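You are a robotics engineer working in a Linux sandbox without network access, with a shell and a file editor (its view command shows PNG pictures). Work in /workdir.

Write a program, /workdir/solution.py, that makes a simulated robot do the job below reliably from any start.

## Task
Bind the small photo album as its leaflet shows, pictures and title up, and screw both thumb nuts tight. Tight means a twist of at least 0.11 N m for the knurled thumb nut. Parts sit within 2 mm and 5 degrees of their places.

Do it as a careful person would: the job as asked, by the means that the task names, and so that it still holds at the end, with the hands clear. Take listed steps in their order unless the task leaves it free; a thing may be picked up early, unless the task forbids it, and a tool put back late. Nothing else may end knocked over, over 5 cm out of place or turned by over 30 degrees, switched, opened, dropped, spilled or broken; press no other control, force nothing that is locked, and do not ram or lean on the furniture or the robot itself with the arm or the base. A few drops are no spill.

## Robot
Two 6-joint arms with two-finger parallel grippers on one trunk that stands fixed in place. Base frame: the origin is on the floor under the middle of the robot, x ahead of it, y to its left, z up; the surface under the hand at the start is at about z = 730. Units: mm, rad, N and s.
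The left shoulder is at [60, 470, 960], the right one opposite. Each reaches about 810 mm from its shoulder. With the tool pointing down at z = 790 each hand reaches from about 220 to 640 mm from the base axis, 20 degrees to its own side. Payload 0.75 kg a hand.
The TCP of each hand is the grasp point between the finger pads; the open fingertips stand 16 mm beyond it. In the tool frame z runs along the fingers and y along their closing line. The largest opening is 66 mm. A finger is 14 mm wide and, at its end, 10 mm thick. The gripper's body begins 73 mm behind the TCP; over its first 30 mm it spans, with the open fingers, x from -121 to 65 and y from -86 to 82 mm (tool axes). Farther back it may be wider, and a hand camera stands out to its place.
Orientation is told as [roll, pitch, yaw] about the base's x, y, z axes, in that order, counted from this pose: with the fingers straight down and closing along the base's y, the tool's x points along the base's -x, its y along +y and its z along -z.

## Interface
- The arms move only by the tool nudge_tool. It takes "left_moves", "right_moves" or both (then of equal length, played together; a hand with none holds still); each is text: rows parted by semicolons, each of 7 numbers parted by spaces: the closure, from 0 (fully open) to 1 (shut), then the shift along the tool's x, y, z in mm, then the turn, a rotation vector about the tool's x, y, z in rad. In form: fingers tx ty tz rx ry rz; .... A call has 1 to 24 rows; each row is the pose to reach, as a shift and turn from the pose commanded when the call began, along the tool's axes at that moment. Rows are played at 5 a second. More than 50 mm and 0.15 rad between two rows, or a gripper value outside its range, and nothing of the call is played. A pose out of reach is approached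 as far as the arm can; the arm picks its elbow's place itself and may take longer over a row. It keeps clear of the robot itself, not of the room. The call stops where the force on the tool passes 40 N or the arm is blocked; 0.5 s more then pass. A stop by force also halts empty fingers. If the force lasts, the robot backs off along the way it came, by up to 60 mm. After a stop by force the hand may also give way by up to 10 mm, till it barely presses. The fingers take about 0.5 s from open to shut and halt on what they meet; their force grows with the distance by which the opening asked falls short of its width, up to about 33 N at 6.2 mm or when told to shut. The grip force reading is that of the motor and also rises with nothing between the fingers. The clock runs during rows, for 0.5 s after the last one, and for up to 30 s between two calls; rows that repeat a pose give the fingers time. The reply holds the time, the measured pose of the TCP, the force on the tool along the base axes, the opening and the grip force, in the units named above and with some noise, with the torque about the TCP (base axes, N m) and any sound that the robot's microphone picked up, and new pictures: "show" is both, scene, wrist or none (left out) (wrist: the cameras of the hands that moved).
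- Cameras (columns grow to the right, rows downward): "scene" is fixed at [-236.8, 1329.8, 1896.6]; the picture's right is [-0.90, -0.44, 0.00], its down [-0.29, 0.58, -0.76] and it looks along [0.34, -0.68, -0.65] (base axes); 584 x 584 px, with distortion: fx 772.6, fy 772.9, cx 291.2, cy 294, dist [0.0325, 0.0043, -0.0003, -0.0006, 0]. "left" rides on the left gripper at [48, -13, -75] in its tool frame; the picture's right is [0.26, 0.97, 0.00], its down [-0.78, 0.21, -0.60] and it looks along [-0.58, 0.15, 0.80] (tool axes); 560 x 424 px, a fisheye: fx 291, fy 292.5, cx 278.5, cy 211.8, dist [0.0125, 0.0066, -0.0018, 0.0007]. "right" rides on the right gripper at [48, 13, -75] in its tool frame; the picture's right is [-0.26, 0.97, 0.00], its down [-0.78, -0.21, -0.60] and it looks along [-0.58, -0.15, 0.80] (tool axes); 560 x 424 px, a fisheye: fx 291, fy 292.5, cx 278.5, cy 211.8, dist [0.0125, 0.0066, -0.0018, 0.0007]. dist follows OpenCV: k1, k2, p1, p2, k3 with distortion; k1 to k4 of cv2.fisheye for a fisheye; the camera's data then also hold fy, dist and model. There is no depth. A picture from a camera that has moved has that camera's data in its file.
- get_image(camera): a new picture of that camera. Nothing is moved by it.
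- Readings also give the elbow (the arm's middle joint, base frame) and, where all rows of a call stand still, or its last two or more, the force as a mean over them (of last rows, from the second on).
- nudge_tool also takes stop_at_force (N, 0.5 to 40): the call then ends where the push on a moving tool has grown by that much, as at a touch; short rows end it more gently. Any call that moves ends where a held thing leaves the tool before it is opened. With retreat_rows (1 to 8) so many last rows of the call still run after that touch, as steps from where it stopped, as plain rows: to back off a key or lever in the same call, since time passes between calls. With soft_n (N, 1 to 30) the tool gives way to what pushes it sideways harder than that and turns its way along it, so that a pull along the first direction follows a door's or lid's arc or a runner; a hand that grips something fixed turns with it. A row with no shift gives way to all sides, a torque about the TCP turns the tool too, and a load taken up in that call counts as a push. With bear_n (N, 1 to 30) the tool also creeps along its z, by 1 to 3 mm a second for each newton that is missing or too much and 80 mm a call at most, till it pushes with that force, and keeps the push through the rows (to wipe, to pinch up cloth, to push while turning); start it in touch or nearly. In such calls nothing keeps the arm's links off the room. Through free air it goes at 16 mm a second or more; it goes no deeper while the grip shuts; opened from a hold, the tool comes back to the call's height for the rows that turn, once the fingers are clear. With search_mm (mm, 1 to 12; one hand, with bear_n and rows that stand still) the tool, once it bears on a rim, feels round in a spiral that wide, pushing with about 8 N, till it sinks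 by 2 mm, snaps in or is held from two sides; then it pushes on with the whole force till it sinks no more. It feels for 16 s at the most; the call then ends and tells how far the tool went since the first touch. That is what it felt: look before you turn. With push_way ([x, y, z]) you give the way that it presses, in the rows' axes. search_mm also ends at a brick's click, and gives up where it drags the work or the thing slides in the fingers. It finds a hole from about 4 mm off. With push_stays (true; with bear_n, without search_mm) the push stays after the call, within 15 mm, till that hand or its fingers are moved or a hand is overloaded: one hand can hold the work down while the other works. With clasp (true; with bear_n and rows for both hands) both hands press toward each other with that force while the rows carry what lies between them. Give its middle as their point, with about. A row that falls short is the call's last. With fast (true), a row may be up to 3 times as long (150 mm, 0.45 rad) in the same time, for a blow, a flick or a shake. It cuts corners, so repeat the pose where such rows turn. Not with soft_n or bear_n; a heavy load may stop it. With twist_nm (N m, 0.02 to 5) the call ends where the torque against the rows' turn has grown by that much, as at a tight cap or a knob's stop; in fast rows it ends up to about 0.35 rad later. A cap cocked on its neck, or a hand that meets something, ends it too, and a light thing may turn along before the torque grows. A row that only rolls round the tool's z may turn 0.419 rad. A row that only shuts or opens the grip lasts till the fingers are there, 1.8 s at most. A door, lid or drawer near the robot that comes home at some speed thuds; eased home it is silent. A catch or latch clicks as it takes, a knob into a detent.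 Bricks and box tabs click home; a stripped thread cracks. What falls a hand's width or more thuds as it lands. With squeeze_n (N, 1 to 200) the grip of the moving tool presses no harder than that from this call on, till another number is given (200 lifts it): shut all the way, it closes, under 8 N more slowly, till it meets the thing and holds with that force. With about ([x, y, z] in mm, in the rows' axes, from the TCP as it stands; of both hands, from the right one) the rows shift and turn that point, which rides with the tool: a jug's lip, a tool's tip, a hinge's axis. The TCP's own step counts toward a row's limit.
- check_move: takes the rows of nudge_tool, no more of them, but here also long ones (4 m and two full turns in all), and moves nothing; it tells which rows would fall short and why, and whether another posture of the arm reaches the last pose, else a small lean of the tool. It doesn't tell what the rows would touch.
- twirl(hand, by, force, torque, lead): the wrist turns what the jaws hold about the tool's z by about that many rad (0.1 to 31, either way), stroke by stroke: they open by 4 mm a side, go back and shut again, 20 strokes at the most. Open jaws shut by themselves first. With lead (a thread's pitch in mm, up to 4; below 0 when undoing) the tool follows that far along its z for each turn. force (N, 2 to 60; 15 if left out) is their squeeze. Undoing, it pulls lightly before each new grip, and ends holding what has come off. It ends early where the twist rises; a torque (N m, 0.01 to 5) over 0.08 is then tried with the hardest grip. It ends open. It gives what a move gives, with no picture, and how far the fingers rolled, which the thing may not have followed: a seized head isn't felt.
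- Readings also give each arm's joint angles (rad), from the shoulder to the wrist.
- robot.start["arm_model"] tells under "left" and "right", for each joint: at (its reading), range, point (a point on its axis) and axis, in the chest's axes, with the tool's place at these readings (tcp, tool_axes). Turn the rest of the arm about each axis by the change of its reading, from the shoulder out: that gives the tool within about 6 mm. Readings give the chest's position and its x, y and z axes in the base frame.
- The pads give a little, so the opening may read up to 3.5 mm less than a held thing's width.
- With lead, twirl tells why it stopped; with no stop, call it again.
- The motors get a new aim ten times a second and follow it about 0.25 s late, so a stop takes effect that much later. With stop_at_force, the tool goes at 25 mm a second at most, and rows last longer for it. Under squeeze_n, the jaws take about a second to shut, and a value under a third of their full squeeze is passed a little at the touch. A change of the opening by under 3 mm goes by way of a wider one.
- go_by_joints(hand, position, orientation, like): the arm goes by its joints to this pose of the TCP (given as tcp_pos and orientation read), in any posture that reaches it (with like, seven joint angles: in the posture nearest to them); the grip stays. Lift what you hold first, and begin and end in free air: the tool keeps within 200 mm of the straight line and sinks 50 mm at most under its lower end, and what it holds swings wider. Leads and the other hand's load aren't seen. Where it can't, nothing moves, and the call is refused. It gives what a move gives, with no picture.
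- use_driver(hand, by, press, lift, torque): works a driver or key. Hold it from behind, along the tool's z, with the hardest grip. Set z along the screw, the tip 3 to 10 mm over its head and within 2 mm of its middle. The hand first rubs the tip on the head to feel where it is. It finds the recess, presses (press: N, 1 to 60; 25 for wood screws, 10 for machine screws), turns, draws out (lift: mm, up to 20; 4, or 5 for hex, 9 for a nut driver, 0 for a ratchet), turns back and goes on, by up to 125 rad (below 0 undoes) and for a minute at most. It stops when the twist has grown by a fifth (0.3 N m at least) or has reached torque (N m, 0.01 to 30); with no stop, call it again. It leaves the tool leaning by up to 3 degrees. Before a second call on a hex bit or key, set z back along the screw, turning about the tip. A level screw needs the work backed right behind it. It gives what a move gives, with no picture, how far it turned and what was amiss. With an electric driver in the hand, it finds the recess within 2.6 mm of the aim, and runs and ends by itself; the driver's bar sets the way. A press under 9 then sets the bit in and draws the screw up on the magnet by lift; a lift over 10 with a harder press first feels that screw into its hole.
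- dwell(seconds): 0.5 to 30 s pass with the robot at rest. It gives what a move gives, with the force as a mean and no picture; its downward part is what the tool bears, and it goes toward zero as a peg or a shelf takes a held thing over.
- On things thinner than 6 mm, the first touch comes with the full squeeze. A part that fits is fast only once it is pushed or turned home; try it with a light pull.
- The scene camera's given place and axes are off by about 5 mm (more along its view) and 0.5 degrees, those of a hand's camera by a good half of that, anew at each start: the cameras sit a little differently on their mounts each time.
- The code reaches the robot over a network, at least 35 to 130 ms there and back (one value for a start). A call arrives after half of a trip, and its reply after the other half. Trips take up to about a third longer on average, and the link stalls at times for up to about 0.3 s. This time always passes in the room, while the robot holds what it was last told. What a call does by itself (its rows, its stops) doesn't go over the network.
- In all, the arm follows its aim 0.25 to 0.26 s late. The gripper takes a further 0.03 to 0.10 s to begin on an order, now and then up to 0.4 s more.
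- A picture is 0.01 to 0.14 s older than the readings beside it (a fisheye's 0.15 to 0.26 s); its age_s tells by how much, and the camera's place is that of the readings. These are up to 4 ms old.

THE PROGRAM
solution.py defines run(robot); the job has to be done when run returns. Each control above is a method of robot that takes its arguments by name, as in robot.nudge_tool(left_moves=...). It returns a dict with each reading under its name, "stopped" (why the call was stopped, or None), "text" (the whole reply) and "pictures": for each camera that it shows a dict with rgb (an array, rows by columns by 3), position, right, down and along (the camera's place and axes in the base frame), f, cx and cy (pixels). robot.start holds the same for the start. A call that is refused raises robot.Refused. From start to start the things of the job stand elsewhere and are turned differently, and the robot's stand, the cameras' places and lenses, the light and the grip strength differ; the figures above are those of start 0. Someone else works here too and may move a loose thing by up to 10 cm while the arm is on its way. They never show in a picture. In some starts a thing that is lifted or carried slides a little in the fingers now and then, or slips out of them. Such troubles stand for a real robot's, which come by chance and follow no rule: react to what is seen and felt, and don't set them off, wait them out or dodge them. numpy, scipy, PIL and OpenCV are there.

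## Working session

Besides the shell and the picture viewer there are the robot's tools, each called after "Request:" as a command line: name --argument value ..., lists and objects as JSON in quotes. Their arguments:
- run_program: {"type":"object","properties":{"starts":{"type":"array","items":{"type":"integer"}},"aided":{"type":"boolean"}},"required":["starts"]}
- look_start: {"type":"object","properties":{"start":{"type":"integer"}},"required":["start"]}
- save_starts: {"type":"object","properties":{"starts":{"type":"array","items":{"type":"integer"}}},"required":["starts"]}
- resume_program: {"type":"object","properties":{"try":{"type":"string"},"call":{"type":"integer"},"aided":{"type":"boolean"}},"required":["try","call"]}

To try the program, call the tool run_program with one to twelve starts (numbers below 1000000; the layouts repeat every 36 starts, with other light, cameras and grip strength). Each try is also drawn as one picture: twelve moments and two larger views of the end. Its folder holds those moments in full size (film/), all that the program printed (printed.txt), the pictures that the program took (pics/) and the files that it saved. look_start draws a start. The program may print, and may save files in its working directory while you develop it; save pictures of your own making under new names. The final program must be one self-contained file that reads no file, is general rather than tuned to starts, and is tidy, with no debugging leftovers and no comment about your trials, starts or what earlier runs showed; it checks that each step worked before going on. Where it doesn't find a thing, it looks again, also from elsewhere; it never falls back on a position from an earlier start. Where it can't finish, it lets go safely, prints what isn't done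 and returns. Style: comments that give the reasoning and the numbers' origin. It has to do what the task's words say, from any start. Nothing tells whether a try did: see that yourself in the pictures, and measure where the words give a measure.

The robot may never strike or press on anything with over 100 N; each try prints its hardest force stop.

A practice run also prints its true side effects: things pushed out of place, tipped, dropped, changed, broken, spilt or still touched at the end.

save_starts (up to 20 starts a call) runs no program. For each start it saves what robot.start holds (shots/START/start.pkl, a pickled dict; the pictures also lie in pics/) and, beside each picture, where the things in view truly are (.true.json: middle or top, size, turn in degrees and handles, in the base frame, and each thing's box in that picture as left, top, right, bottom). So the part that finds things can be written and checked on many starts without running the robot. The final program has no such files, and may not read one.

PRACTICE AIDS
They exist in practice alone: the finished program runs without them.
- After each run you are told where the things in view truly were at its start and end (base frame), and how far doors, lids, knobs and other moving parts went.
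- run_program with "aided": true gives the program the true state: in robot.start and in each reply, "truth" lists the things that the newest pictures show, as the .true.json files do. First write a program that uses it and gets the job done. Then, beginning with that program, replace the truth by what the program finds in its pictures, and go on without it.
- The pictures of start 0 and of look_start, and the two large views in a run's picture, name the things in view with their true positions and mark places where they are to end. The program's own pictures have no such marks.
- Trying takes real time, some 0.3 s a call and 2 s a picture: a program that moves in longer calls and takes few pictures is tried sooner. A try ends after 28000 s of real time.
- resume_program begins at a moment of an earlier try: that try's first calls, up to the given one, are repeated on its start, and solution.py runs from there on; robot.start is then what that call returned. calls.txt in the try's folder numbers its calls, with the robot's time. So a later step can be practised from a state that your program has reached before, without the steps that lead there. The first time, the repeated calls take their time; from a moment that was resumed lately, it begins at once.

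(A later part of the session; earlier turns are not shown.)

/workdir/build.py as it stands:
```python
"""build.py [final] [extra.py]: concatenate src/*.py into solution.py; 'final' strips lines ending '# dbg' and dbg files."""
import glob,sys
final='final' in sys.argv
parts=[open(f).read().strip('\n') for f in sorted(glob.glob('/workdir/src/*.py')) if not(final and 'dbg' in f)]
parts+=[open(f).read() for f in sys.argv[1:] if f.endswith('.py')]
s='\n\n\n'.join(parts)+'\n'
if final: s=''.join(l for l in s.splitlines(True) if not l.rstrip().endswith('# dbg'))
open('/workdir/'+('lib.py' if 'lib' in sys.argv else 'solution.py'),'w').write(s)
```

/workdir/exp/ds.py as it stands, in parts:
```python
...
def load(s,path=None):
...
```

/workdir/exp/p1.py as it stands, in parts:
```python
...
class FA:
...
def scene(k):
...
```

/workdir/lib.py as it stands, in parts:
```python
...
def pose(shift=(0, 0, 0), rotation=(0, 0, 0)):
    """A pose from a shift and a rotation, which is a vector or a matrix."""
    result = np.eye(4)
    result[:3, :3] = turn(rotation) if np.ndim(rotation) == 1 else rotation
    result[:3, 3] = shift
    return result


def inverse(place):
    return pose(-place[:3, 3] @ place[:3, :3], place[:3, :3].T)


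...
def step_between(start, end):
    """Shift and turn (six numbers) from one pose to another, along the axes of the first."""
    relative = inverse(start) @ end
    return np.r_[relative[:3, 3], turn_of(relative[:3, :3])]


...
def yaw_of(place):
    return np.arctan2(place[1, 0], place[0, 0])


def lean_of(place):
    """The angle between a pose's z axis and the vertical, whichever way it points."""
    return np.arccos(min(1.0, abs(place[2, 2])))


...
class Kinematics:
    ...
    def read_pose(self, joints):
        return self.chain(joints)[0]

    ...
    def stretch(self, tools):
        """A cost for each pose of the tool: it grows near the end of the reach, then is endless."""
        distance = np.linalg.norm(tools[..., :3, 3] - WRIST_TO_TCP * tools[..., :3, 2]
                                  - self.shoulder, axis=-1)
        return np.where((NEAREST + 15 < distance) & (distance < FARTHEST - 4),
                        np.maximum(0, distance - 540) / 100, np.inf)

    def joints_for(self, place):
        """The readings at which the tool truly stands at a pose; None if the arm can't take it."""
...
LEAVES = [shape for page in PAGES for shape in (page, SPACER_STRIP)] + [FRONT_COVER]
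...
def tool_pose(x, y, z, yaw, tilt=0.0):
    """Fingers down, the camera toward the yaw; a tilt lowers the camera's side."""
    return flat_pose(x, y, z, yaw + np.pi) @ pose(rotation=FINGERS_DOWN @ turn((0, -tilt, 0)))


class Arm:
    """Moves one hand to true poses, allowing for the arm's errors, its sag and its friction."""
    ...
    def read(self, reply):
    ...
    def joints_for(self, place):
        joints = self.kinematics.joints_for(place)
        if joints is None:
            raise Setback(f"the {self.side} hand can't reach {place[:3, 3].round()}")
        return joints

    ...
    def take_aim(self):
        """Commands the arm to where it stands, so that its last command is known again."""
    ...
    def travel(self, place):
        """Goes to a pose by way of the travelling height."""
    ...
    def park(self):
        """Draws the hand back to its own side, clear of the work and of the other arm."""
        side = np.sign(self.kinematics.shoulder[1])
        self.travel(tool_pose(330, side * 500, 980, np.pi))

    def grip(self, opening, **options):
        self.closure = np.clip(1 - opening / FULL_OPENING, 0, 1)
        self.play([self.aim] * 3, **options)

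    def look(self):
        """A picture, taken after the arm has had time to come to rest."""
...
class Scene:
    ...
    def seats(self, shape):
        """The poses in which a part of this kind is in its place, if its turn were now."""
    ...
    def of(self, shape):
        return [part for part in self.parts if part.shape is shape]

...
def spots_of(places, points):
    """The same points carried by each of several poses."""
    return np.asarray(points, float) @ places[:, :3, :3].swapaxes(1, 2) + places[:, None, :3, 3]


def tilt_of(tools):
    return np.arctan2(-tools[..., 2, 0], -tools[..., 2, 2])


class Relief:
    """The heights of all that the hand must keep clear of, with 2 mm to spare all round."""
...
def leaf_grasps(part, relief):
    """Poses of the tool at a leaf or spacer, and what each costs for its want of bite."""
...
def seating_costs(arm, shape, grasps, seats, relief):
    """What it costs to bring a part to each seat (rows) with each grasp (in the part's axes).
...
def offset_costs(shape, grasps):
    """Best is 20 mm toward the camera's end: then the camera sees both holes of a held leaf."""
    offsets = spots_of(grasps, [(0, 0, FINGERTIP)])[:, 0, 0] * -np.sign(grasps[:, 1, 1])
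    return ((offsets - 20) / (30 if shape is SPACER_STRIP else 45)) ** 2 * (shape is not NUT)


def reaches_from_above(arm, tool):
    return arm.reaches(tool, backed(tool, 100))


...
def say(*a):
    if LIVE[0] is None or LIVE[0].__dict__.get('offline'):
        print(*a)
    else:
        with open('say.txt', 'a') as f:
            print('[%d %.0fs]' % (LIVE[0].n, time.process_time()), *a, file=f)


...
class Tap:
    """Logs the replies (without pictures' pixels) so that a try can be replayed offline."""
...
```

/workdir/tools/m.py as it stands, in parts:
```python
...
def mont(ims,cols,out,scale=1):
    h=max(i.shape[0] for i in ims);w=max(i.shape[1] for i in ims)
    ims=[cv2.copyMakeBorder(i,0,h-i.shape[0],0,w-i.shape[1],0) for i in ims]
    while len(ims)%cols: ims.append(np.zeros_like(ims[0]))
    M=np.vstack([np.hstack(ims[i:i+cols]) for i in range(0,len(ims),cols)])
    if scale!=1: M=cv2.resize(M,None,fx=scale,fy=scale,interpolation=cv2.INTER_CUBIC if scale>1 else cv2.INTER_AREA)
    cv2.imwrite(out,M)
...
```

View /workdir/view/a.png

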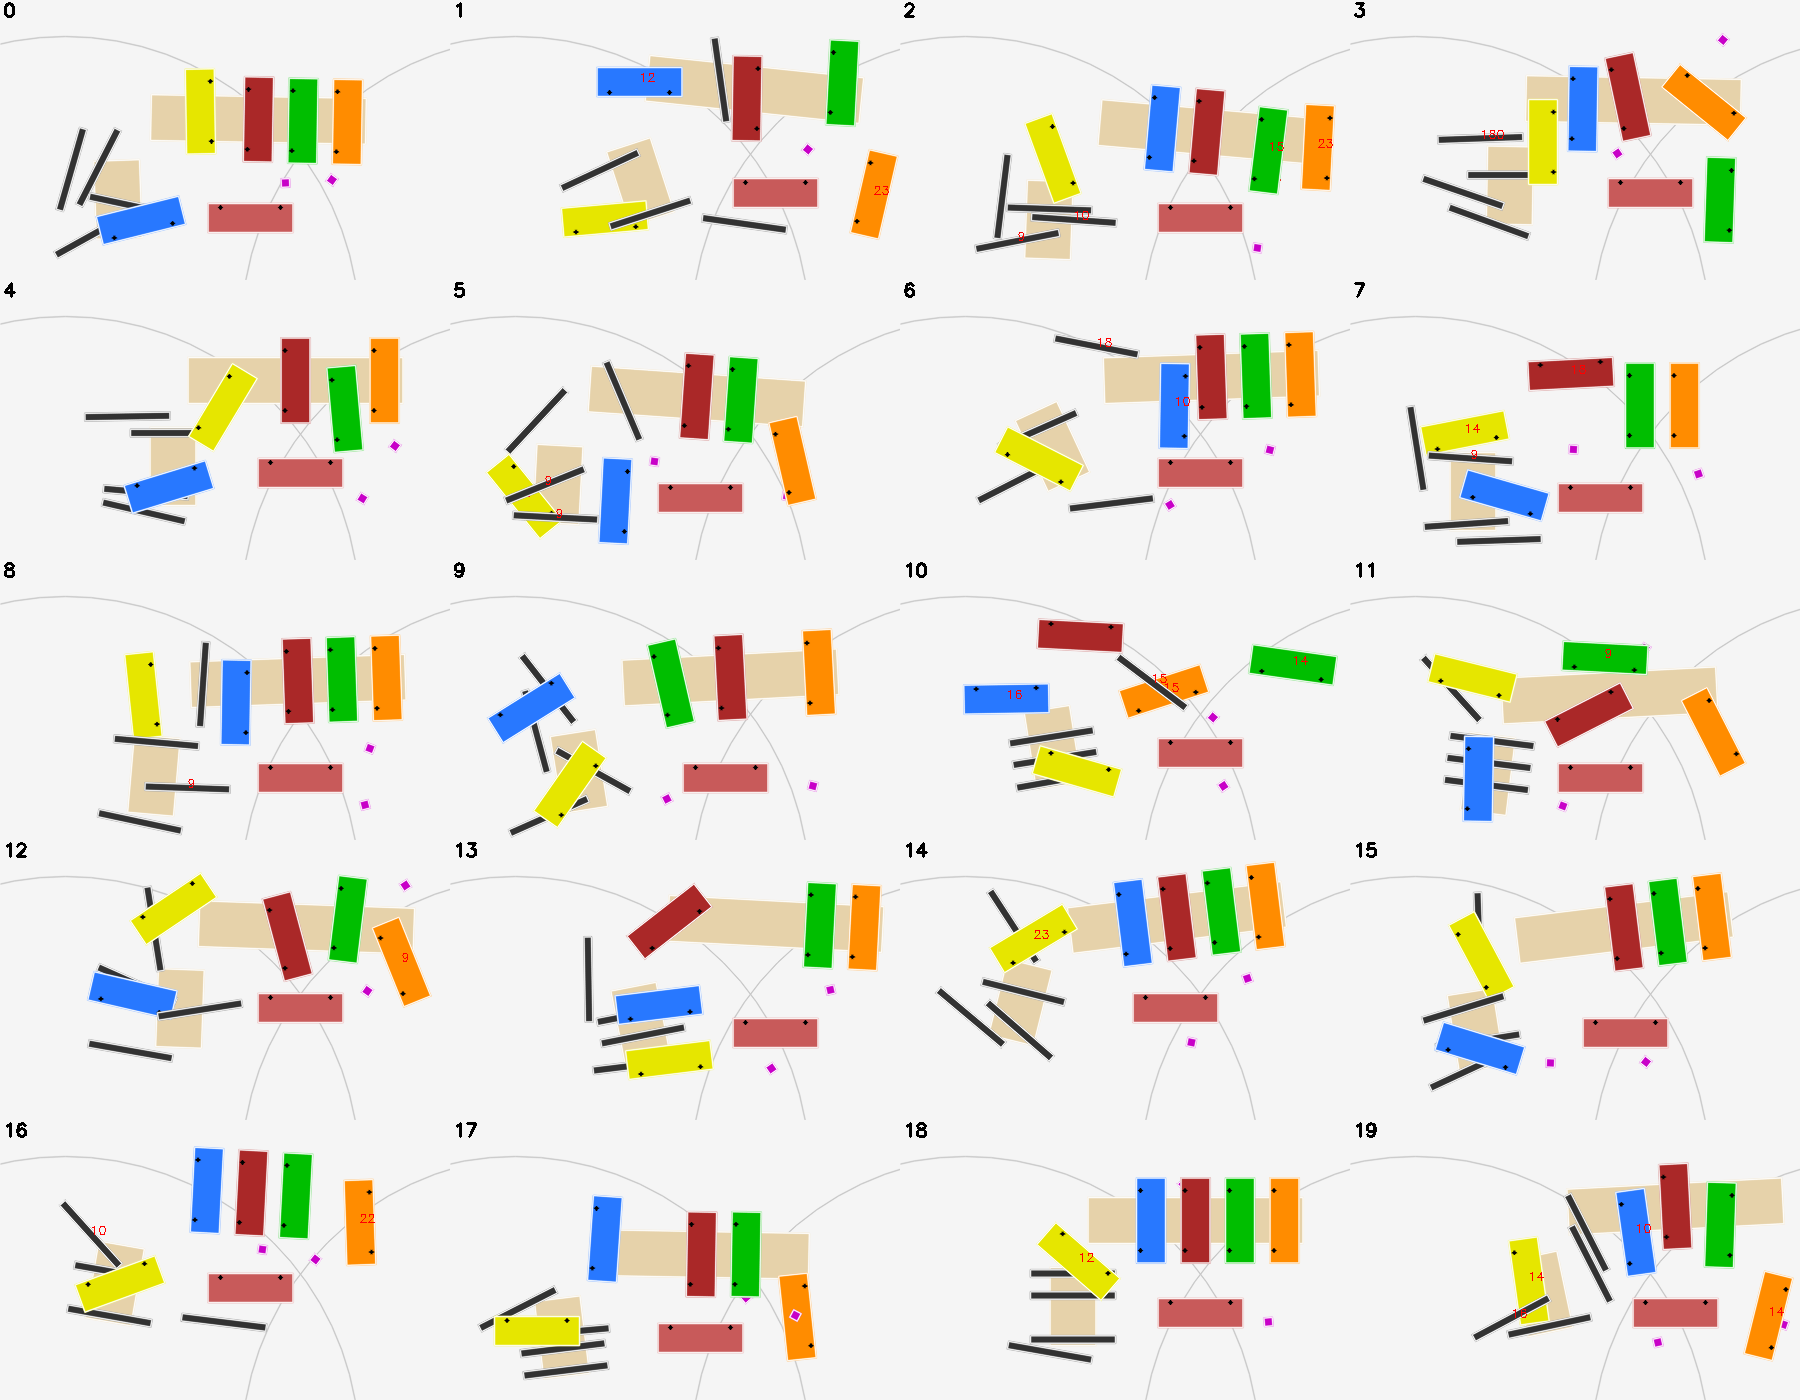

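View /workdir/view/b.png

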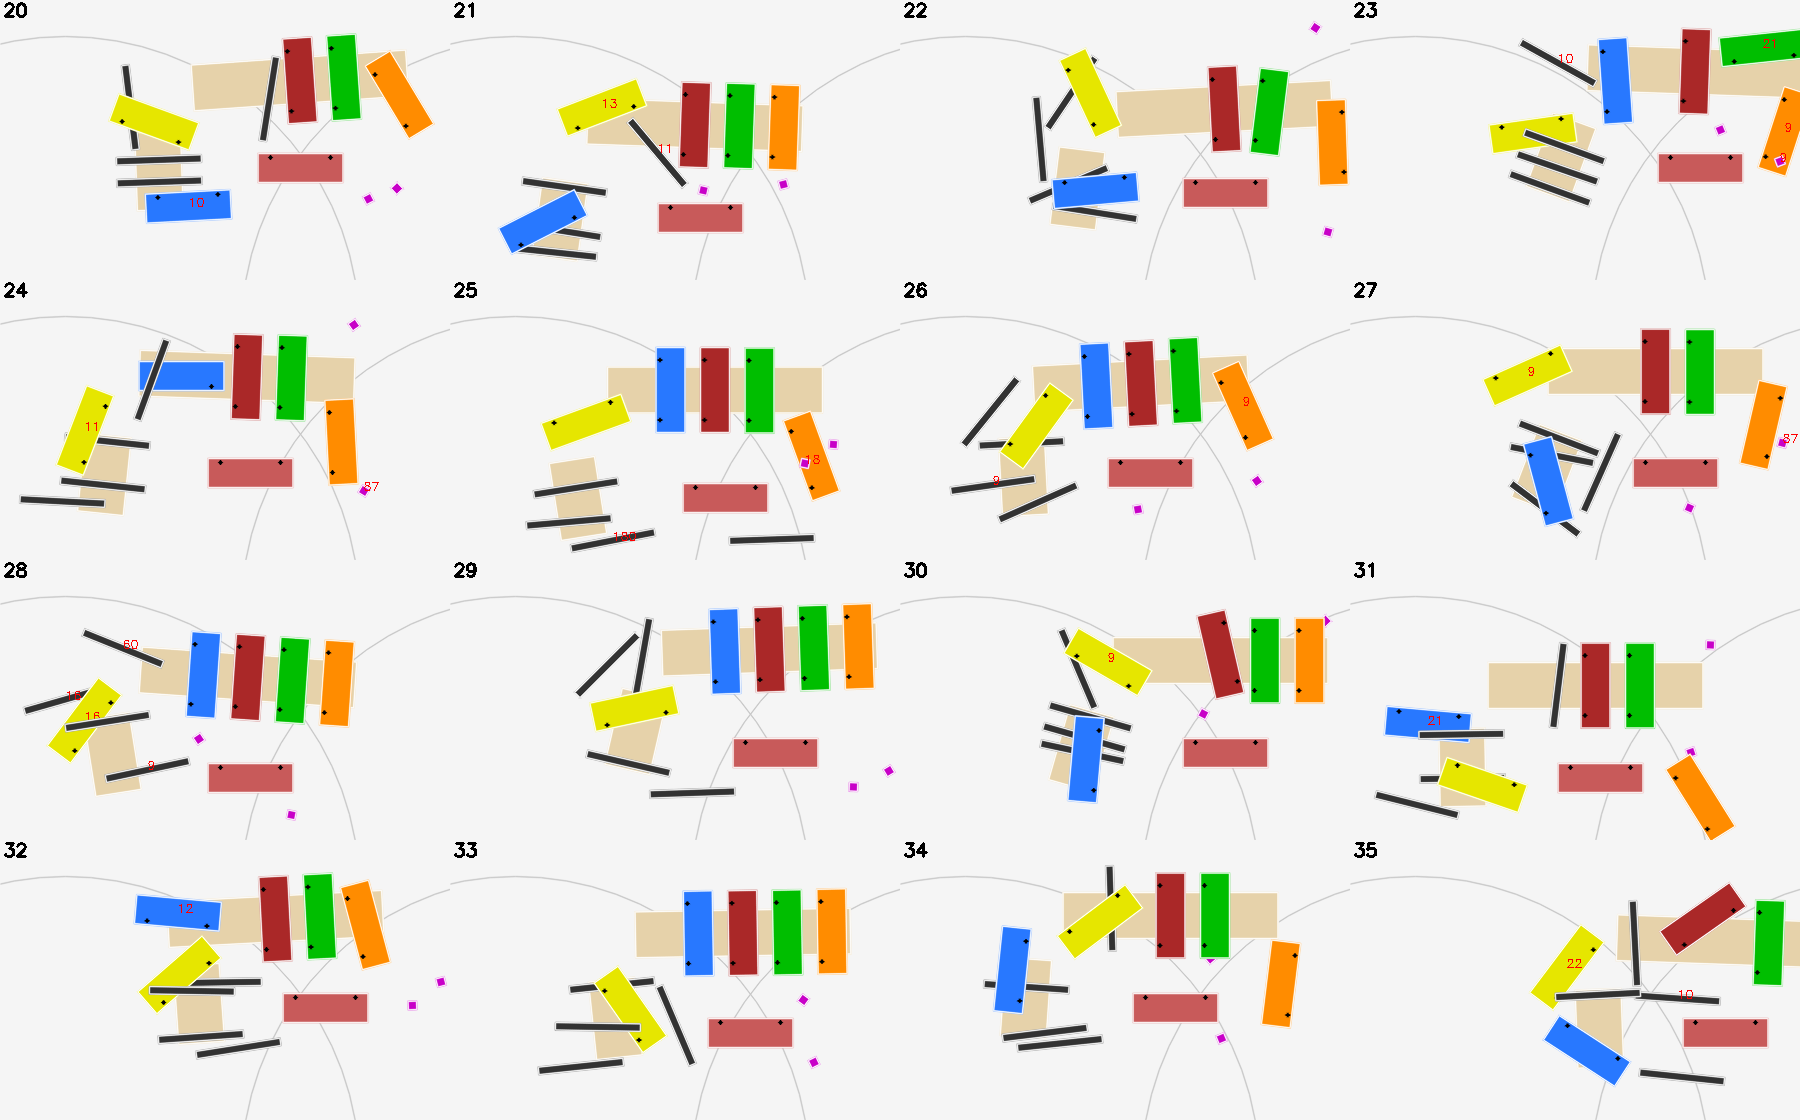

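```bash
cd /workdir/exp && cat > p2.py <<'E'
from p1 import *
import sys
def why(k,name,nst):
    st=pickle.load(open(f'/workdir/shots/{k}/start.pkl','rb'));A=[FA(st,h) for h in('left','right')];sc=scene(k);sc.stacked=LEAVES[:nst]
    sh=LEAVES[nst];P=sc.of(sh);p=min(P,key=lambda p:p.pose[0,3])
    rl=Relief(sc,p);tools,costs=leaf_grasps(p,rl);grasps=inverse(p.pose)@tools;aw=offset_costs(sh,grasps)+(tilt_of(tools)/.9)**2
    print(k,sh.name,p.pose[:3,3],np.degrees(yaw_of(p.pose)),np.degrees(lean_of(p.pose)),sc.jig[:3,3])
    for a in A:
        stt=a.kinematics.stretch(tools);se,li=seating_costs(a,sh,grasps,sc.seats(sh),rl);tot=costs+stt+se[0]+aw
        print(a.side,'finite',np.isfinite(stt).sum(),np.isfinite(se[0]).sum(),np.isfinite(tot).sum())
        for i in np.argsort(tot if np.isfinite(tot).any() else costs+stt)[:6]:
            print('  off %.0f flip %d tilt %.0f cost %.1f stretch %.1f seat %.1f aw %.1f'%(spots_of(grasps[i:i+1],[(0,0,16)])[0,0,0],np.sign(grasps[i,1,1]),np.degrees(tilt_of(grasps[i])),costs[i],stt[i],se[0][i],aw[i]),reaches_from_above(a,tools[i]),reaches_from_above(a,sc.seats(sh)[0]@grasps[i]),a.kinematics.joints_for(sc.seats(sh)[0]@grasps[i]))
    return A
for a in sys.argv[1:]:
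    k,n=map(int,a.split(','));A=why(k,'',n)
print(A[1].kinematics.limits)
E
NB=1 OMP_NUM_THREADS=1 python p2.py 0,2 1,0 7,2 16,2 26,2 12,6 23,6 7,7 35,8
```

```text
0 orange page [477.  -94.  745.5] -1.0 0.0 [285. 100. 744.]
left finite 0 410 0
  off -75 flip -1 tilt -30 cost 0.0 stretch inf seat inf aw 4.8 False True [0.69 0.4  2.32 1.41 0.4  0.93]
  off -75 flip -1 tilt -25 cost 0.0 stretch inf seat 1.3 aw 4.7 False True [0.74 0.39 2.28 1.11 0.36 1.28]
  off -75 flip -1 tilt -20 cost 0.0 stretch inf seat 0.8 aw 4.6 False True [0.78 0.39 2.24 0.76 0.36 1.65]
  off -75 flip -1 tilt -15 cost 0.0 stretch inf seat 0.5 aw 4.5 False True [0.82 0.39 2.19 0.47 0.4  1.97]
  off -75 flip -1 tilt -10 cost 0.0 stretch inf seat 0.2 aw 4.5 False True [0.85 0.41 2.13 0.25 0.48 2.2 ]
  off -75 flip -1 tilt -5 cost 0.0 stretch inf seat 0.1 aw 4.5 False True [0.89 0.43 2.07 0.1  0.56 2.37]
right finite 324 154 0
  off -65 flip -1 tilt -30 cost 0.0 stretch 0.0 seat inf aw 3.9 True False None
  off -65 flip -1 tilt -25 cost 0.0 stretch 0.0 seat inf aw 3.8 True False None
  off -65 flip -1 tilt -20 cost 0.0 stretch 0.0 seat inf aw 3.7 True False None
  off -65 flip -1 tilt -15 cost 0.0 stretch 0.0 seat inf aw 3.7 True False None
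  off -65 flip 1 tilt 20 cost 0.0 stretch 0.0 seat inf aw 1.2 True False None
  off -65 flip 1 tilt 25 cost 0.0 stretch 0.0 seat inf aw 1.2 True False None
1 blue page [556.49 221.91 739.55] 90.21425338308636 11.999999999999988 [335. -50. 744.]
left finite 1262 334 0
  off 5 flip -1 tilt 25 cost 0.0 stretch 0.0 seat inf aw 0.4 True False None
  off 5 flip -1 tilt 30 cost 0.0 stretch 0.0 seat inf aw 0.5 True False None
  off 5 flip 1 tilt -30 cost 0.0 stretch 0.0 seat inf aw 0.7 True False None
  off 5 flip 1 tilt -15 cost 0.0 stretch 0.0 seat inf aw 0.4 True False None
  off 5 flip 1 tilt -10 cost 0.0 stretch 0.0 seat inf aw 0.4 True False None
  off 5 flip 1 tilt -25 cost 0.0 stretch 0.0 seat inf aw 0.6 True False None
right finite 0 530 0
  off -75 flip -1 tilt -30 cost 34.1 stretch inf seat inf aw 4.7 False False None
  off -75 flip -1 tilt -25 cost 34.1 stretch inf seat inf aw 4.7 False False None
  off -75 flip -1 tilt -20 cost 34.0 stretch inf seat inf aw 4.6 False False None
  off -75 flip -1 tilt -15 cost 34.0 stretch inf seat inf aw 4.5 False False None
  off -75 flip -1 tilt -10 cost 34.0 stretch inf seat inf aw 4.5 False False None
  off -75 flip -1 tilt -5 cost 34.0 stretch inf seat 0.5 aw 4.5 False False [ 1.08  1.08  0.74 -0.04  1.4  -0.48]
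7 orange page [470.  -68.  745.5] 0.0 0.0 [285. 100. 744.]
left finite 14 410 2
  off -65 flip 1 tilt 35 cost 0.0 stretch 0.4 seat 2.6 aw 1.5 False True [ 0.68  0.43  2.33  1.63  0.46 -2.44]
  off -75 flip 1 tilt 35 cost 0.0 stretch 0.4 seat 2.6 aw 2.0 False True [ 0.65  0.42  2.36  1.63  0.47 -2.47]
  off -75 flip 1 tilt 50 cost 0.0 stretch 0.3 seat inf aw 2.4 False True [ 0.52  0.53  2.42  1.94  0.79 -2.91]
  off -75 flip 1 tilt 45 cost 0.0 stretch 0.3 seat inf aw 2.3 False True [ 0.56  0.48  2.4   1.88  0.67 -2.8 ]
  off -75 flip 1 tilt 40 cost 0.0 stretch 0.3 seat inf aw 2.1 False True [ 0.61  0.45  2.38  1.78  0.57 -2.66]
  off -75 flip 1 tilt 30 cost 0.0 stretch inf seat 1.9 aw 1.8 False True [ 0.69  0.4   2.32  1.41  0.4  -2.2 ]
right finite 294 154 0
  off -5 flip 1 tilt 15 cost 0.0 stretch 0.0 seat inf aw 0.2 True False None
  off -15 flip 1 tilt 25 cost 0.0 stretch 0.0 seat inf aw 0.2 True False None
  off -15 flip 1 tilt 20 cost 0.0 stretch 0.0 seat inf aw 0.2 True False None
  off -15 flip 1 tilt 15 cost 0.0 stretch 0.0 seat inf aw 0.1 True False None
  off -15 flip 1 tilt 10 cost 0.0 stretch 0.0 seat inf aw 0.0 True False None
  off 25 flip -1 tilt -25 cost 0.0 stretch 0.0 seat inf aw 0.2 True False None
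16 orange page [ 516.11 -119.93  743.68] -177.63756924533143 22.000000000000046 [385. 100. 744.]
left finite 0 376 0
  off -75 flip -1 tilt -30 cost 0.3 stretch inf seat inf aw 4.8 False True [0.52 0.53 1.99 0.98 0.55 1.25]
  off -75 flip -1 tilt -25 cost 0.3 stretch inf seat 1.3 aw 4.7 False True [0.56 0.53 1.96 0.77 0.54 1.48]
  off -75 flip -1 tilt -20 cost 0.3 stretch inf seat 0.8 aw 4.6 False True [0.6  0.53 1.92 0.56 0.56 1.7 ]
  off -75 flip -1 tilt -15 cost 0.3 stretch inf seat 0.5 aw 4.5 False True [0.63 0.54 1.87 0.38 0.6  1.9 ]
  off -75 flip -1 tilt -10 cost 0.3 stretch inf seat 0.2 aw 4.5 False True [0.67 0.56 1.82 0.22 0.66 2.07]
  off -75 flip -1 tilt -5 cost 0.3 stretch inf seat 0.1 aw 4.5 False True [0.7  0.58 1.77 0.1  0.74 2.2 ]
right finite 989 72 72
  off -5 flip -1 tilt 25 cost 2.2 stretch 0.2 seat 1.7 aw 0.6 True False [ 0.98  1.12  0.74  0.3   0.93 -0.73]
  off 5 flip -1 tilt 25 cost 2.8 stretch 0.1 seat 1.7 aw 0.4 True True [ 0.97  1.07  0.83  0.31  0.89 -0.76]
  off 15 flip -1 tilt 20 cost 3.4 stretch 0.2 seat 1.2 aw 0.2 True False [ 0.98  1.09  0.76  0.23  1.   -0.69]
  off -15 flip -1 tilt 30 cost 1.7 stretch 0.1 seat 2.3 aw 1.0 True True [ 0.97  1.1   0.8   0.39  0.83 -0.81]
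  off -5 flip -1 tilt 30 cost 2.2 stretch 0.0 seat 2.2 aw 0.7 True True [ 0.96  1.06  0.88  0.41  0.79 -0.84]
  off 15 flip -1 tilt 25 cost 3.4 stretch 0.0 seat 1.6 aw 0.3 True True [ 0.96  1.03  0.91  0.33  0.86 -0.78]
26 orange page [469.39 -84.97 744.53] 24.229203729582924 8.999999999999984 [335. 100. 744.]
left finite 0 398 0
  off -75 flip -1 tilt -30 cost 6.5 stretch inf seat inf aw 5.0 False True [0.6  0.44 2.17 1.13 0.47 1.15]
  off -75 flip -1 tilt -25 cost 0.4 stretch inf seat 1.3 aw 4.9 False True [0.64 0.45 2.13 0.9  0.45 1.4 ]
  off -75 flip -1 tilt -20 cost 0.4 stretch inf seat 0.8 aw 4.8 False True [0.68 0.45 2.09 0.64 0.46 1.68]
  off -75 flip -1 tilt -15 cost 0.4 stretch inf seat 0.5 aw 4.7 False True [0.72 0.46 2.04 0.42 0.5  1.93]
  off -75 flip -1 tilt -10 cost 0.4 stretch inf seat 0.2 aw 4.6 False True [0.75 0.47 1.99 0.24 0.57 2.13]
  off -75 flip -1 tilt -5 cost 0.4 stretch inf seat 0.1 aw 4.5 False True [0.79 0.5  1.93 0.1  0.65 2.28]
right finite 358 116 0
  off -55 flip -1 tilt -20 cost 0.0 stretch 0.0 seat inf aw 3.1 True False None
  off -55 flip -1 tilt -25 cost 0.0 stretch 0.0 seat inf aw 3.2 False False None
  off -35 flip -1 tilt -15 cost 0.0 stretch 0.0 seat inf aw 1.7 True False None
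  off 15 flip 1 tilt 50 cost 0.0 stretch 0.0 seat inf aw 1.9 True False None
  off 15 flip 1 tilt 40 cost 0.0 stretch 0.0 seat inf aw 1.5 True False None
  off 15 flip 1 tilt 45 cost 0.0 stretch 0.0 seat inf aw 1.7 True False None
12 green page [562.  -95.  745.5] -7.0 0.0 [385.   0. 744.]
left finite 0 232 0
  off -75 flip -1 tilt -30 cost 0.3 stretch inf seat inf aw 4.8 False True [0.72 0.63 1.73 0.8  0.55 1.65]
  off -75 flip -1 tilt -25 cost 0.0 stretch inf seat 1.3 aw 4.7 False True [0.75 0.64 1.68 0.59 0.59 1.86]
  off -75 flip -1 tilt -20 cost 0.0 stretch inf seat 0.8 aw 4.6 False True [0.78 0.66 1.62 0.41 0.65 2.04]
  off -75 flip -1 tilt -15 cost 0.0 stretch inf seat 0.5 aw 4.5 False True [0.81 0.68 1.55 0.27 0.73 2.19]
  off -75 flip -1 tilt -10 cost 0.2 stretch inf seat 0.2 aw 4.5 False True [0.83 0.71 1.48 0.16 0.82 2.3 ]
  off -75 flip -1 tilt -5 cost 0.3 stretch inf seat 0.1 aw 4.5 False True [0.86 0.74 1.4  0.07 0.93 2.39]
right finite 165 232 0
  off -35 flip 1 tilt 35 cost 0.0 stretch 0.0 seat inf aw 0.6 True False None
  off -35 flip 1 tilt 40 cost 0.0 stretch 0.0 seat inf aw 0.7 True False None
  off -35 flip 1 tilt 45 cost 0.0 stretch 0.0 seat inf aw 0.9 True False None
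  off -35 flip 1 tilt 30 cost 0.0 stretch 0.0 seat inf aw 0.4 True False None
  off -5 flip 1 tilt 50 cost 0.0 stretch 0.0 seat inf aw 1.1 True False None
  off -5 flip 1 tilt 40 cost 0.0 stretch 0.0 seat inf aw 0.7 True False None
23 green page [ 624.11 -224.94  744.67] 95.34793284001194 21.0 [ 385. -100.  744.]
left finite 0 72 0
  off -75 flip -1 tilt -30 cost 28.2 stretch inf seat inf aw 4.9 False True [0.87 0.79 1.36 0.56 0.65 2.05]
  off -75 flip -1 tilt -25 cost 9.4 stretch inf seat 1.3 aw 4.8 False True [0.89 0.83 1.28 0.41 0.73 2.2 ]
  off -75 flip -1 tilt -20 cost 9.4 stretch inf seat 0.8 aw 4.7 False True [0.91 0.86 1.18 0.29 0.83 2.32]
  off -75 flip -1 tilt -15 cost 9.4 stretch inf seat 0.5 aw 4.6 False True [0.93 0.9  1.08 0.19 0.95 2.41]
  off -75 flip -1 tilt -10 cost 9.5 stretch inf seat 0.4 aw 4.5 False True [0.95 0.96 0.96 0.11 1.08 2.48]
  off -75 flip -1 tilt -5 cost 9.5 stretch inf seat 0.4 aw 4.5 False False [0.97 1.03 0.81 0.05 1.23 2.53]
right finite 0 376 0
  off -75 flip -1 tilt -30 cost 28.2 stretch inf seat inf aw 4.9 False False None
  off -75 flip -1 tilt -25 cost 9.4 stretch inf seat inf aw 4.8 False False None
  off -75 flip -1 tilt -20 cost 9.4 stretch inf seat inf aw 4.7 False False None
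  off -75 flip -1 tilt -15 cost 9.4 stretch inf seat inf aw 4.6 False False None
  off -75 flip -1 tilt -10 cost 9.5 stretch inf seat 0.6 aw 4.5 False False [ 0.98  1.06  0.75 -0.1   1.47 -0.58]
  off -75 flip -1 tilt -5 cost 9.5 stretch inf seat 0.3 aw 4.5 False True [ 0.96  0.98  0.91 -0.05  1.32 -0.6 ]
7 spacer [200.  303.  729.5] -88.0 0.0 [285. 100. 744.]
left finite 284 406 210
  off 25 flip -1 tilt -0 cost 456.3 stretch 0.0 seat 0.0 aw 0.0 True True [1.01 0.57 1.56 0.   1.   2.58]
  off 35 flip -1 tilt -0 cost 456.3 stretch 0.0 seat 0.0 aw 0.2 True True [1.02 0.6  1.51 0.   1.02 2.59]
  off 45 flip -1 tilt -0 cost 456.3 stretch 0.0 seat 0.0 aw 0.7 True True [1.03 0.62 1.47 0.   1.05 2.6 ]
  off 55 flip -1 tilt -0 cost 456.3 stretch 0.0 seat 0.0 aw 1.4 True True [1.05 0.65 1.42 0.   1.07 2.62]
  off 25 flip 1 tilt -0 cost 456.3 stretch 0.0 seat 0.0 aw 2.2 True True [ 1.01  0.58  1.56 -0.    1.01 -0.56]
  off 65 flip -1 tilt -0 cost 456.3 stretch 0.0 seat 0.0 aw 2.2 True True [1.06 0.68 1.37 0.   1.09 2.63]
right finite 7 133 0
  off 75 flip -1 tilt 40 cost 551.2 stretch 0.4 seat inf aw 4.0 True True [ 0.97  0.57  1.73  1.05  0.43 -1.49]
  off 75 flip -1 tilt 45 cost 569.5 stretch 0.3 seat inf aw 4.1 True True [ 0.95  0.57  1.79  1.36  0.43 -1.81]
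  off 65 flip -1 tilt 45 cost 569.5 stretch 0.4 seat inf aw 3.0 True True [ 0.96  0.59  1.75  1.33  0.43 -1.76]
  off 75 flip -1 tilt 50 cost 588.8 stretch 0.1 seat inf aw 4.3 False True [ 0.93  0.58  1.83  1.64  0.48 -2.1 ]
  off 65 flip -1 tilt 50 cost 588.8 stretch 0.2 seat inf aw 3.2 True True [ 0.94  0.6   1.8   1.62  0.47 -2.06]
  off 55 flip -1 tilt 50 cost 588.8 stretch 0.3 seat inf aw 2.3 True True [ 0.96  0.61  1.76  1.59  0.46 -2.02]
35 front cover [ 563. -105.  746.] 125.00000000000001 8.537736462515939e-07 [ 335. -150.  744.]
left finite 19 50 0
  off 75 flip -1 tilt 50 cost 0.4 stretch 0.0 seat inf aw 2.4 False False None
  off 65 flip -1 tilt 50 cost 0.4 stretch 0.0 seat inf aw 1.9 False False None
  off 75 flip -1 tilt 45 cost 0.4 stretch 0.0 seat inf aw 2.3 False False None
  off 55 flip -1 tilt 50 cost 0.4 stretch 0.1 seat inf aw 1.5 False False None
  off 65 flip -1 tilt 45 cost 0.4 stretch 0.1 seat inf aw 1.8 False False None
  off 75 flip -1 tilt 40 cost 0.4 stretch 0.1 seat inf aw 2.1 True False None
right finite 0 415 0
  off -75 flip -1 tilt -30 cost 0.0 stretch inf seat inf aw 4.8 False True [ 1.07  1.06  0.85 -0.24  1.69 -0.47]
  off -75 flip -1 tilt -25 cost 0.0 stretch inf seat 1.5 aw 4.7 False True [ 1.06  0.98  0.98 -0.21  1.56 -0.47]
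  off -75 flip -1 tilt -20 cost 0.0 stretch inf seat 0.9 aw 4.6 False True [ 1.04  0.91  1.1  -0.18  1.43 -0.48]
  off -75 flip -1 tilt -15 cost 0.0 stretch inf seat 0.5 aw 4.5 False True [ 1.02  0.84  1.21 -0.14  1.31 -0.5 ]
  off -75 flip -1 tilt -10 cost 0.0 stretch inf seat 0.2 aw 4.5 False True [ 1.    0.79  1.31 -0.1   1.19 -0.52]
  off -75 flip -1 tilt -5 cost 0.0 stretch inf seat 0.1 aw 4.5 False True [ 0.98  0.74  1.4  -0.06  1.07 -0.56]
[[-3.05  3.05]
 [-1.82  1.22]
 [ 0.03  3.11]
 [-3.05  3.05]
 [-1.83  2.2 ]
 [-3.05  3.05]]
```

```bash
cd /workdir && python - <<'E'
import cv2,json,numpy as np
I=cv2.imread('shots/7/pics/000_scene.png');J=(255*(I/255.)**.45).astype(np.uint8)
cv2.imwrite('view/a.png',cv2.resize(J[100:584,180:584],None,fx=2.5,fy=2.5,interpolation=cv2.INTER_CUBIC))
print(open('shots/7/pics/000_scene.json').read()[:900])
E
```

```text
{"position": [117.0, 849.7, 1389.7], "right": [-0.8949, -0.4463, 0.0], "down": [-0.287, 0.5755, -0.7658], "along": [0.3418, -0.6853, -0.6431], "f": 679.1, "cx": 291.2, "cy": 294.0, "fy": 679.3, "dist": [0.0325, 0.0043, -0.0003, -0.0006, 0], "model": "radial", "age_s": 0.059}
```

View /workdir/view/a.png

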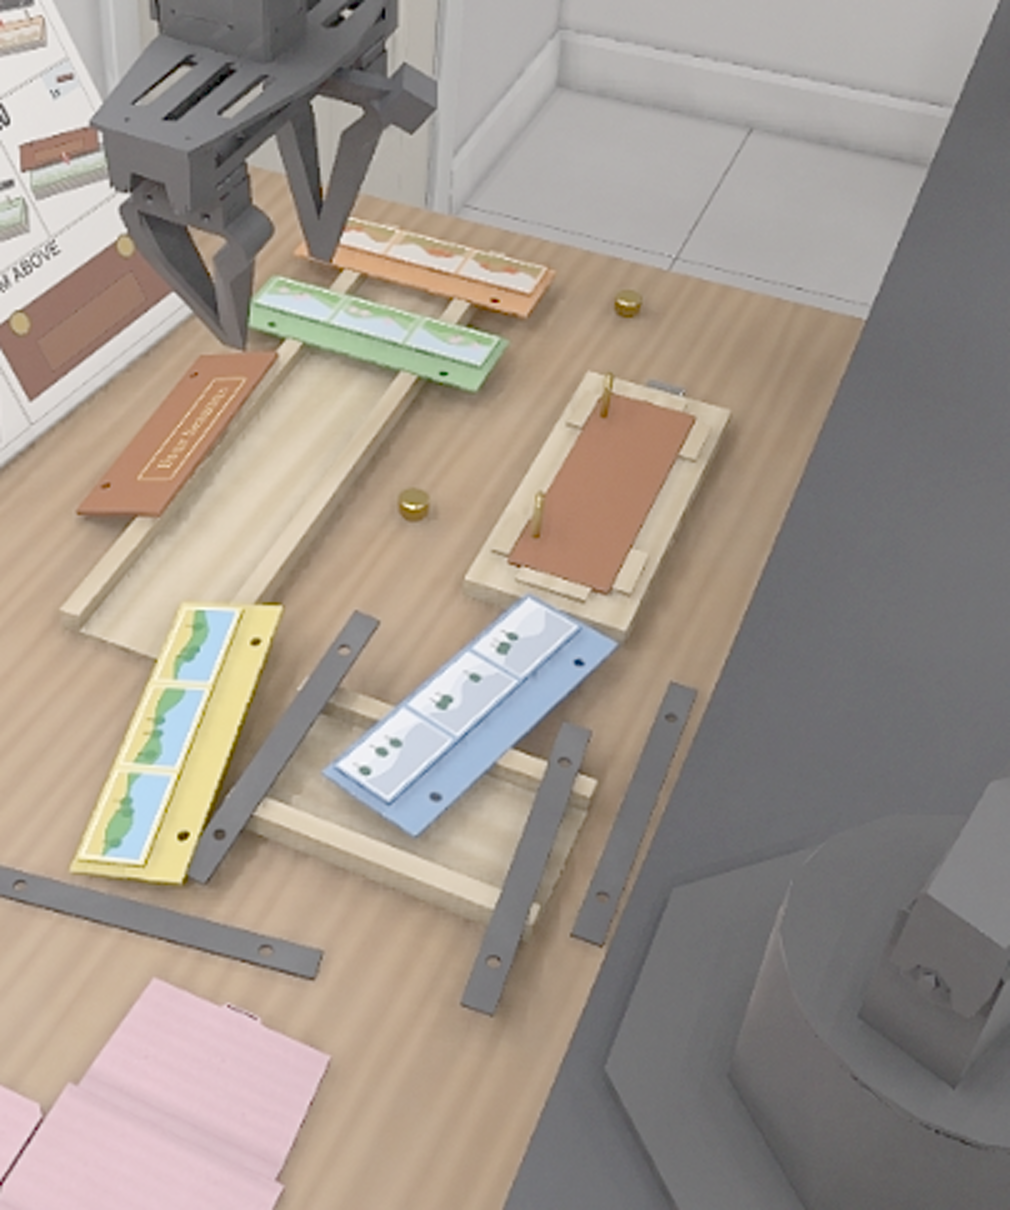

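```bash
cd /workdir && python - <<'E'
import cv2,json,numpy as np
R=[]
for k in range(36):
    I=cv2.imread(f'shots/{k}/pics/000_scene.png').astype(float);c=json.load(open(f'shots/{k}/pics/000_scene.json'))
    A=np.array([c['right'],c['down'],c['along']]);p=np.array(c['position']);K=np.array([[c['f'],0,c['cx']],[0,c['fy'],c['cy']],[0,0,1]])
    out=[]
    for y in (-100,0,100,200):
        xs=np.arange(100,260,.5);P=np.c_[xs,np.full(len(xs),y),np.full(len(xs),780.)]
        uv=cv2.projectPoints((P-p)@A.T,np.zeros(3),np.zeros(3),K,np.array(c['dist']))[0][:,0]
        v=cv2.remap(I.astype(np.float32),uv[None].astype(np.float32),None,cv2.INTER_LINEAR)[0];w=(v[:,2]-v[:,0])/(v.sum(1)+1)>.06
        out.append(xs[np.argmax(w)] if w.any() else np.nan)
    print(k,p,'slope %.2f'%((178-p[0])/(p[2]-780)),out)
E
```

```text
0 [-236.8 1329.8 1896.6] slope 0.37 [np.float64(200.0), np.float64(200.0), np.float64(253.5), np.float64(199.0)]
1 [  34.7 -955.8 1493.1] slope 0.20 [np.float64(137.5), np.float64(160.0), np.float64(184.5), np.float64(206.5)]
2 [  22.6 -829.7 1654. ] slope 0.18 [np.float64(198.0), nan, nan, np.float64(235.5)]
3 [  65.7 -380.2 1561.4] slope 0.14 [np.float64(189.0), np.float64(188.0), np.float64(187.0), np.float64(188.0)]
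4 [ 103.4  714.4 1455.8] slope 0.11 [np.float64(218.5), np.float64(217.5), np.float64(217.0), np.float64(212.5)]
5 [ -88.7 -433.7 1884.8] slope 0.24 [np.float64(196.5), np.float64(197.0), np.float64(197.5), np.float64(198.5)]
6 [ 224.2  747.  1510.2] slope -0.06 [np.float64(224.0), np.float64(223.0), np.float64(223.0), np.float64(223.0)]
7 [ 117.   849.7 1389.7] slope 0.10 [np.float64(181.5), np.float64(181.5), np.float64(181.5), np.float64(181.5)]
8 [  61.9  817.4 1329.2] slope 0.21 [np.float64(159.5), np.float64(137.5), np.float64(118.5), np.float64(191.0)]
9 [  71.8  877.3 1407. ] slope 0.17 [np.float64(184.0), np.float64(184.0), np.float64(183.5), np.float64(184.0)]
10 [  23.2 1105.8 1568.2] slope 0.20 [np.float64(212.5), np.float64(212.5), np.float64(212.5), np.float64(212.0)]
11 [-128.8 -968.1 1952.5] slope 0.26 [np.float64(196.0), np.float64(195.0), np.float64(193.0), np.float64(194.0)]
12 [ 199.8  777.3 1373.5] slope -0.04 [nan, nan, np.float64(175.5), np.float64(175.5)]
13 [ 192.2 -447.3 1610.5] slope -0.02 [np.float64(223.5), np.float64(222.0), np.float64(223.0), np.float64(223.5)]
14 [-150.7 -629.3 2250.9] slope 0.22 [np.float64(202.5), np.float64(196.0), np.float64(195.0), np.float64(196.5)]
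15 [-243.7 -633.1 2219.6] slope 0.29 [np.float64(185.0), np.float64(184.0), np.float64(184.5), np.float64(184.5)]
16 [ 131.   179.9 1693. ] slope 0.05 [np.float64(217.5), np.float64(168.5), np.float64(172.5), np.float64(171.0)]
17 [-111.1 1139.8 1523.5] slope 0.39 [nan, np.float64(230.0), np.float64(204.0), np.float64(204.0)]
18 [  74.8  776.5 1865.5] slope 0.10 [np.float64(215.5), nan, nan, np.float64(202.5)]
19 [  71.2 -363.7 1611.6] slope 0.13 [np.float64(193.5), np.float64(194.5), np.float64(194.5), np.float64(196.5)]
20 [-138.1 -493.4 1344.8] slope 0.56 [np.float64(237.5), np.float64(222.5), np.float64(222.5), np.float64(231.0)]
21 [-218.6 -561.7 1642.3] slope 0.46 [np.float64(210.0), np.float64(210.5), np.float64(209.5), np.float64(206.5)]
22 [ 7.0000e-01 -3.7240e+02  1.5784e+03] slope 0.22 [np.float64(189.5), np.float64(189.0), np.float64(188.5), np.float64(189.0)]
23 [  90.7 -430.6 1597.4] slope 0.11 [np.float64(204.0), np.float64(175.5), np.float64(181.5), np.float64(183.0)]
24 [ 198.1  981.8 1376.3] slope -0.03 [np.float64(177.5), np.float64(176.5), np.float64(175.5), np.float64(175.0)]
25 [  79.4 -864.  1476.8] slope 0.14 [np.float64(188.0), np.float64(171.5), np.float64(170.0), np.float64(160.0)]
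26 [ -58.4 -175.  1520.6] slope 0.32 [np.float64(202.5), np.float64(195.0), np.float64(194.0), np.float64(194.0)]
27 [ 380.5 -606.3 1444.5] slope -0.30 [np.float64(155.5), np.float64(155.0), np.float64(159.5), np.float64(167.5)]
28 [ 192.4 -830.5 1532.2] slope -0.02 [np.float64(190.5), np.float64(190.5), np.float64(190.5), np.float64(190.0)]
29 [ 194.2  738.9 1343.3] slope -0.03 [np.float64(224.5), np.float64(223.5), np.float64(223.0), np.float64(223.0)]
30 [ 209.2 -709.9 1337.2] slope -0.06 [np.float64(176.0), np.float64(175.5), np.float64(175.0), np.float64(229.0)]
31 [ 156.8   88.7 1786.4] slope 0.02 [np.float64(174.5), np.float64(174.5), np.float64(174.5), np.float64(174.0)]
32 [ 268.5 -921.2 1587.6] slope -0.11 [nan, np.float64(178.0), np.float64(178.5), np.float64(178.0)]
33 [ 187.5  933.5 1792.9] slope -0.01 [np.float64(191.0), np.float64(217.5), np.float64(218.0), np.float64(218.0)]
34 [  55.1  991.8 1605.1] slope 0.15 [np.float64(257.5), np.float64(258.5), np.float64(258.0), np.float64(256.0)]
35 [  27.7 -743.4 1862.9] slope 0.14 [np.float64(129.0), np.float64(187.5), np.float64(161.5), np.float64(190.5)]
```

```bash
cd /workdir && cat > exp/x6.py <<'E'
def run(robot):
    robot=Tap(robot);a=Arm(robot,'left');b=Arm(robot,'right');a.take_aim();b.take_aim();b.park()
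    for yaw,tilt in((np.pi/2,0),(-np.pi/2,0),(np.pi,0),(np.pi,-.4)):
        a.travel(tool_pose(330,300,880,yaw,0));a.grip(25)
        for cl in(0.62,):
            st=a.kinematics.read_pose(a.aim)
            rows=[step_between(st,tool_pose(x,300,746,yaw,tilt)) for x in range(300,185,-10)]
            r=robot.robot.check_move(left_moves=';'.join(' '.join('%.4f'%v for v in(cl,*s)) for s in rows))
            say(yaw,tilt,r['text'])
    a.travel(tool_pose(330,200,880,np.pi/2,0));a.grip(25)
    robot.robot.get_image(camera='scene')
    a.travel(tool_pose(330,200,880,np.pi,0));a.grip(25)
    robot.robot.get_image(camera='scene')
    b.travel(tool_pose(380,-100,880,np.pi/2,0.6));b.look();a.grip(66);b.look();a.travel(tool_pose(330,200,880,np.pi/2,0));b.look();a.grip(25);b.look()
E
python build.py exp/x6.py
```

```text
(no output)
```

Request:
run_program --starts '[7]' --aided true

```text
start 7: the program ran to its end; ended at 62 s after 31 calls; force stops 0; side effects: none; picture: runs/017_start7/film.png
truly, at the start (base frame, mm): blue album page middle [290.0, 292.0, 748.0], turned 74.0 degrees; album spacer middle [233.0, 368.0, 747.0], turned -86.0 degrees; orange album page middle [470.0, -68.0, 748.0], turned 0.0 degrees; album spacer middle [200.0, 303.0, 731.0], turned -88.0 degrees; yellow album page middle [415.0, 371.0, 747.0], turned 101.0 degrees; album spacer middle [384.0, 467.0, 731.0], turned -171.0 degrees; green album page middle [470.0, 21.0, 748.0], turned 0.0 degrees; album spacer middle [364.0, 360.0, 754.0], turned -94.0 degrees; album front cover middle [533.0, 159.0, 743.0], turned -87.0 degrees; knurled thumb nut middle [382.0, 154.0, 737.0], turned -94.0 degrees; knurled thumb nut middle [333.0, -96.0, 737.0], turned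 109.0 degrees; spacer rest middle [298.0, 355.0, 738.0], turned 0.0 degrees; album back cover middle [285.0, 100.0, 762.0], turned -90.0 degrees; pink mailer right inner wall middle [320.0, 518.0, 731.0], turned to -0.0 degrees (shut 90.0, open 0.0); pink mailer right wall top middle [320.0, 548.0, 731.0], turned to -0.0 degrees (shut 90.0, open 0.0); pink mailer right outer wall middle [320.0, 579.0, 731.0], turned to -0.0 degrees (shut 90.0, open 0.0)
truly, at the end (base frame, mm): blue album page middle [290.0, 292.0, 748.0], turned 74.0 degrees; album spacer middle [233.0, 368.0, 747.0], turned -86.0 degrees; orange album page middle [470.0, -68.0, 748.0], turned 0.0 degrees; album spacer middle [200.0, 303.0, 731.0], turned -88.0 degrees; yellow album page middle [415.0, 371.0, 747.0], turned 101.0 degrees; album spacer middle [384.0, 467.0, 731.0], turned -171.0 degrees; green album page middle [470.0, 21.0, 748.0], turned 0.0 degrees; album spacer middle [364.0, 360.0, 754.0], turned -94.0 degrees; album front cover middle [533.0, 159.0, 743.0], turned -87.0 degrees; knurled thumb nut middle [382.0, 154.0, 737.0], turned -94.0 degrees; knurled thumb nut middle [333.0, -96.0, 737.0], turned 109.0 degrees; album back cover middle [285.0, 100.0, 762.0], turned -90.0 degrees; spacer rest middle [298.0, 355.0, 738.0], turned 0.0 degrees; page rest middle [470.0, 110.0, 738.0], turned -90.0 degrees; pink mailer right inner wall middle [320.0, 518.0, 731.0], turned to -0.0 degrees (shut 90.0, open 0.0); pink mailer right wall top middle [320.0, 548.0, 731.0], turned to -0.0 degrees (shut 90.0, open 0.0)
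truly, parts that move: pink mailer right inner wall turns from 90 (shut) to 0 (open) degrees: -0 at the start, -0 to -0 on the way, -0 at the end; pink mailer right wall top turns from 90 (shut) to 0 (open) degrees: -0 at the start, -0 to -0 on the way, -0 at the end; pink mailer right outer wall turns from 90 (shut) to 0 (open) degrees: -0 at the start, -0 to -0 on the way, -0 at the end; pink mailer right back ear turns from 90 (shut) to 0 (open) degrees: 0 at the start, 0 to 0 on the way, 0 at the end
```

```bash
cd /workdir && cat runs/017_start7/say.txt | cut -c1-900; ls runs/017_start7/pics; python - <<'E'
import cv2,glob,numpy as np,sys
sys.path.insert(0,'tools');from m import mont
F=sorted(glob.glob('runs/017_start7/pics/*.png'))[3:]
mont([cv2.resize((255*(cv2.imread(f)/255.)**.5).astype(np.uint8),(584,500)) for f in F],3,'view/a.png',1)
E
```

```text
[1 2s] go_by_joints time: 0.8 None
[2 2s] go_by_joints time: 1.6 None
[5 2s] 1.5707963267948966 0 left hand would fall short: row 6, 7, 8, 9, 10, 11, 12 (row 6: the arm would meet the robot's body; short by 11.0 mm and 0.0 rad; no clear posture reaches the last pose from here)
[8 2s] -1.5707963267948966 0 left hand would fall short: row 5, 6, 7, 8, 9, 10, 11, 12 (row 5: the arm would meet the robot's body; short by 6.0 mm and 0.0 rad; no clear posture reaches the last pose from here)
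[10 2s] 3.141592653589793 0 left hand would fall short: row 7, 8, 9, 10, 11, 12 (row 7: the arm would meet the robot's body; short by 4.0 mm and 0.0 rad; no clear posture reaches the last pose from here)
[12 2s] 3.141592653589793 -0.4 left hand would fall short: row 12 (row 12: the arm would meet the robot's body; short by 12.0 mm and 0.0 rad; no clear posture reaches the last pose from here; it does with the tool turned by [-0.175, 0.192, 0.07] rad about the base axes)
000_left.json
000_left.png
000_right.json
000_right.png
000_scene.json
000_scene.png
024_scene.json
024_scene.png
028_scene.json
028_scene.png
032_right.json
032_right.png
034_right.json
034_right.png
037_right.json
037_right.png
039_right.json
039_right.png
```

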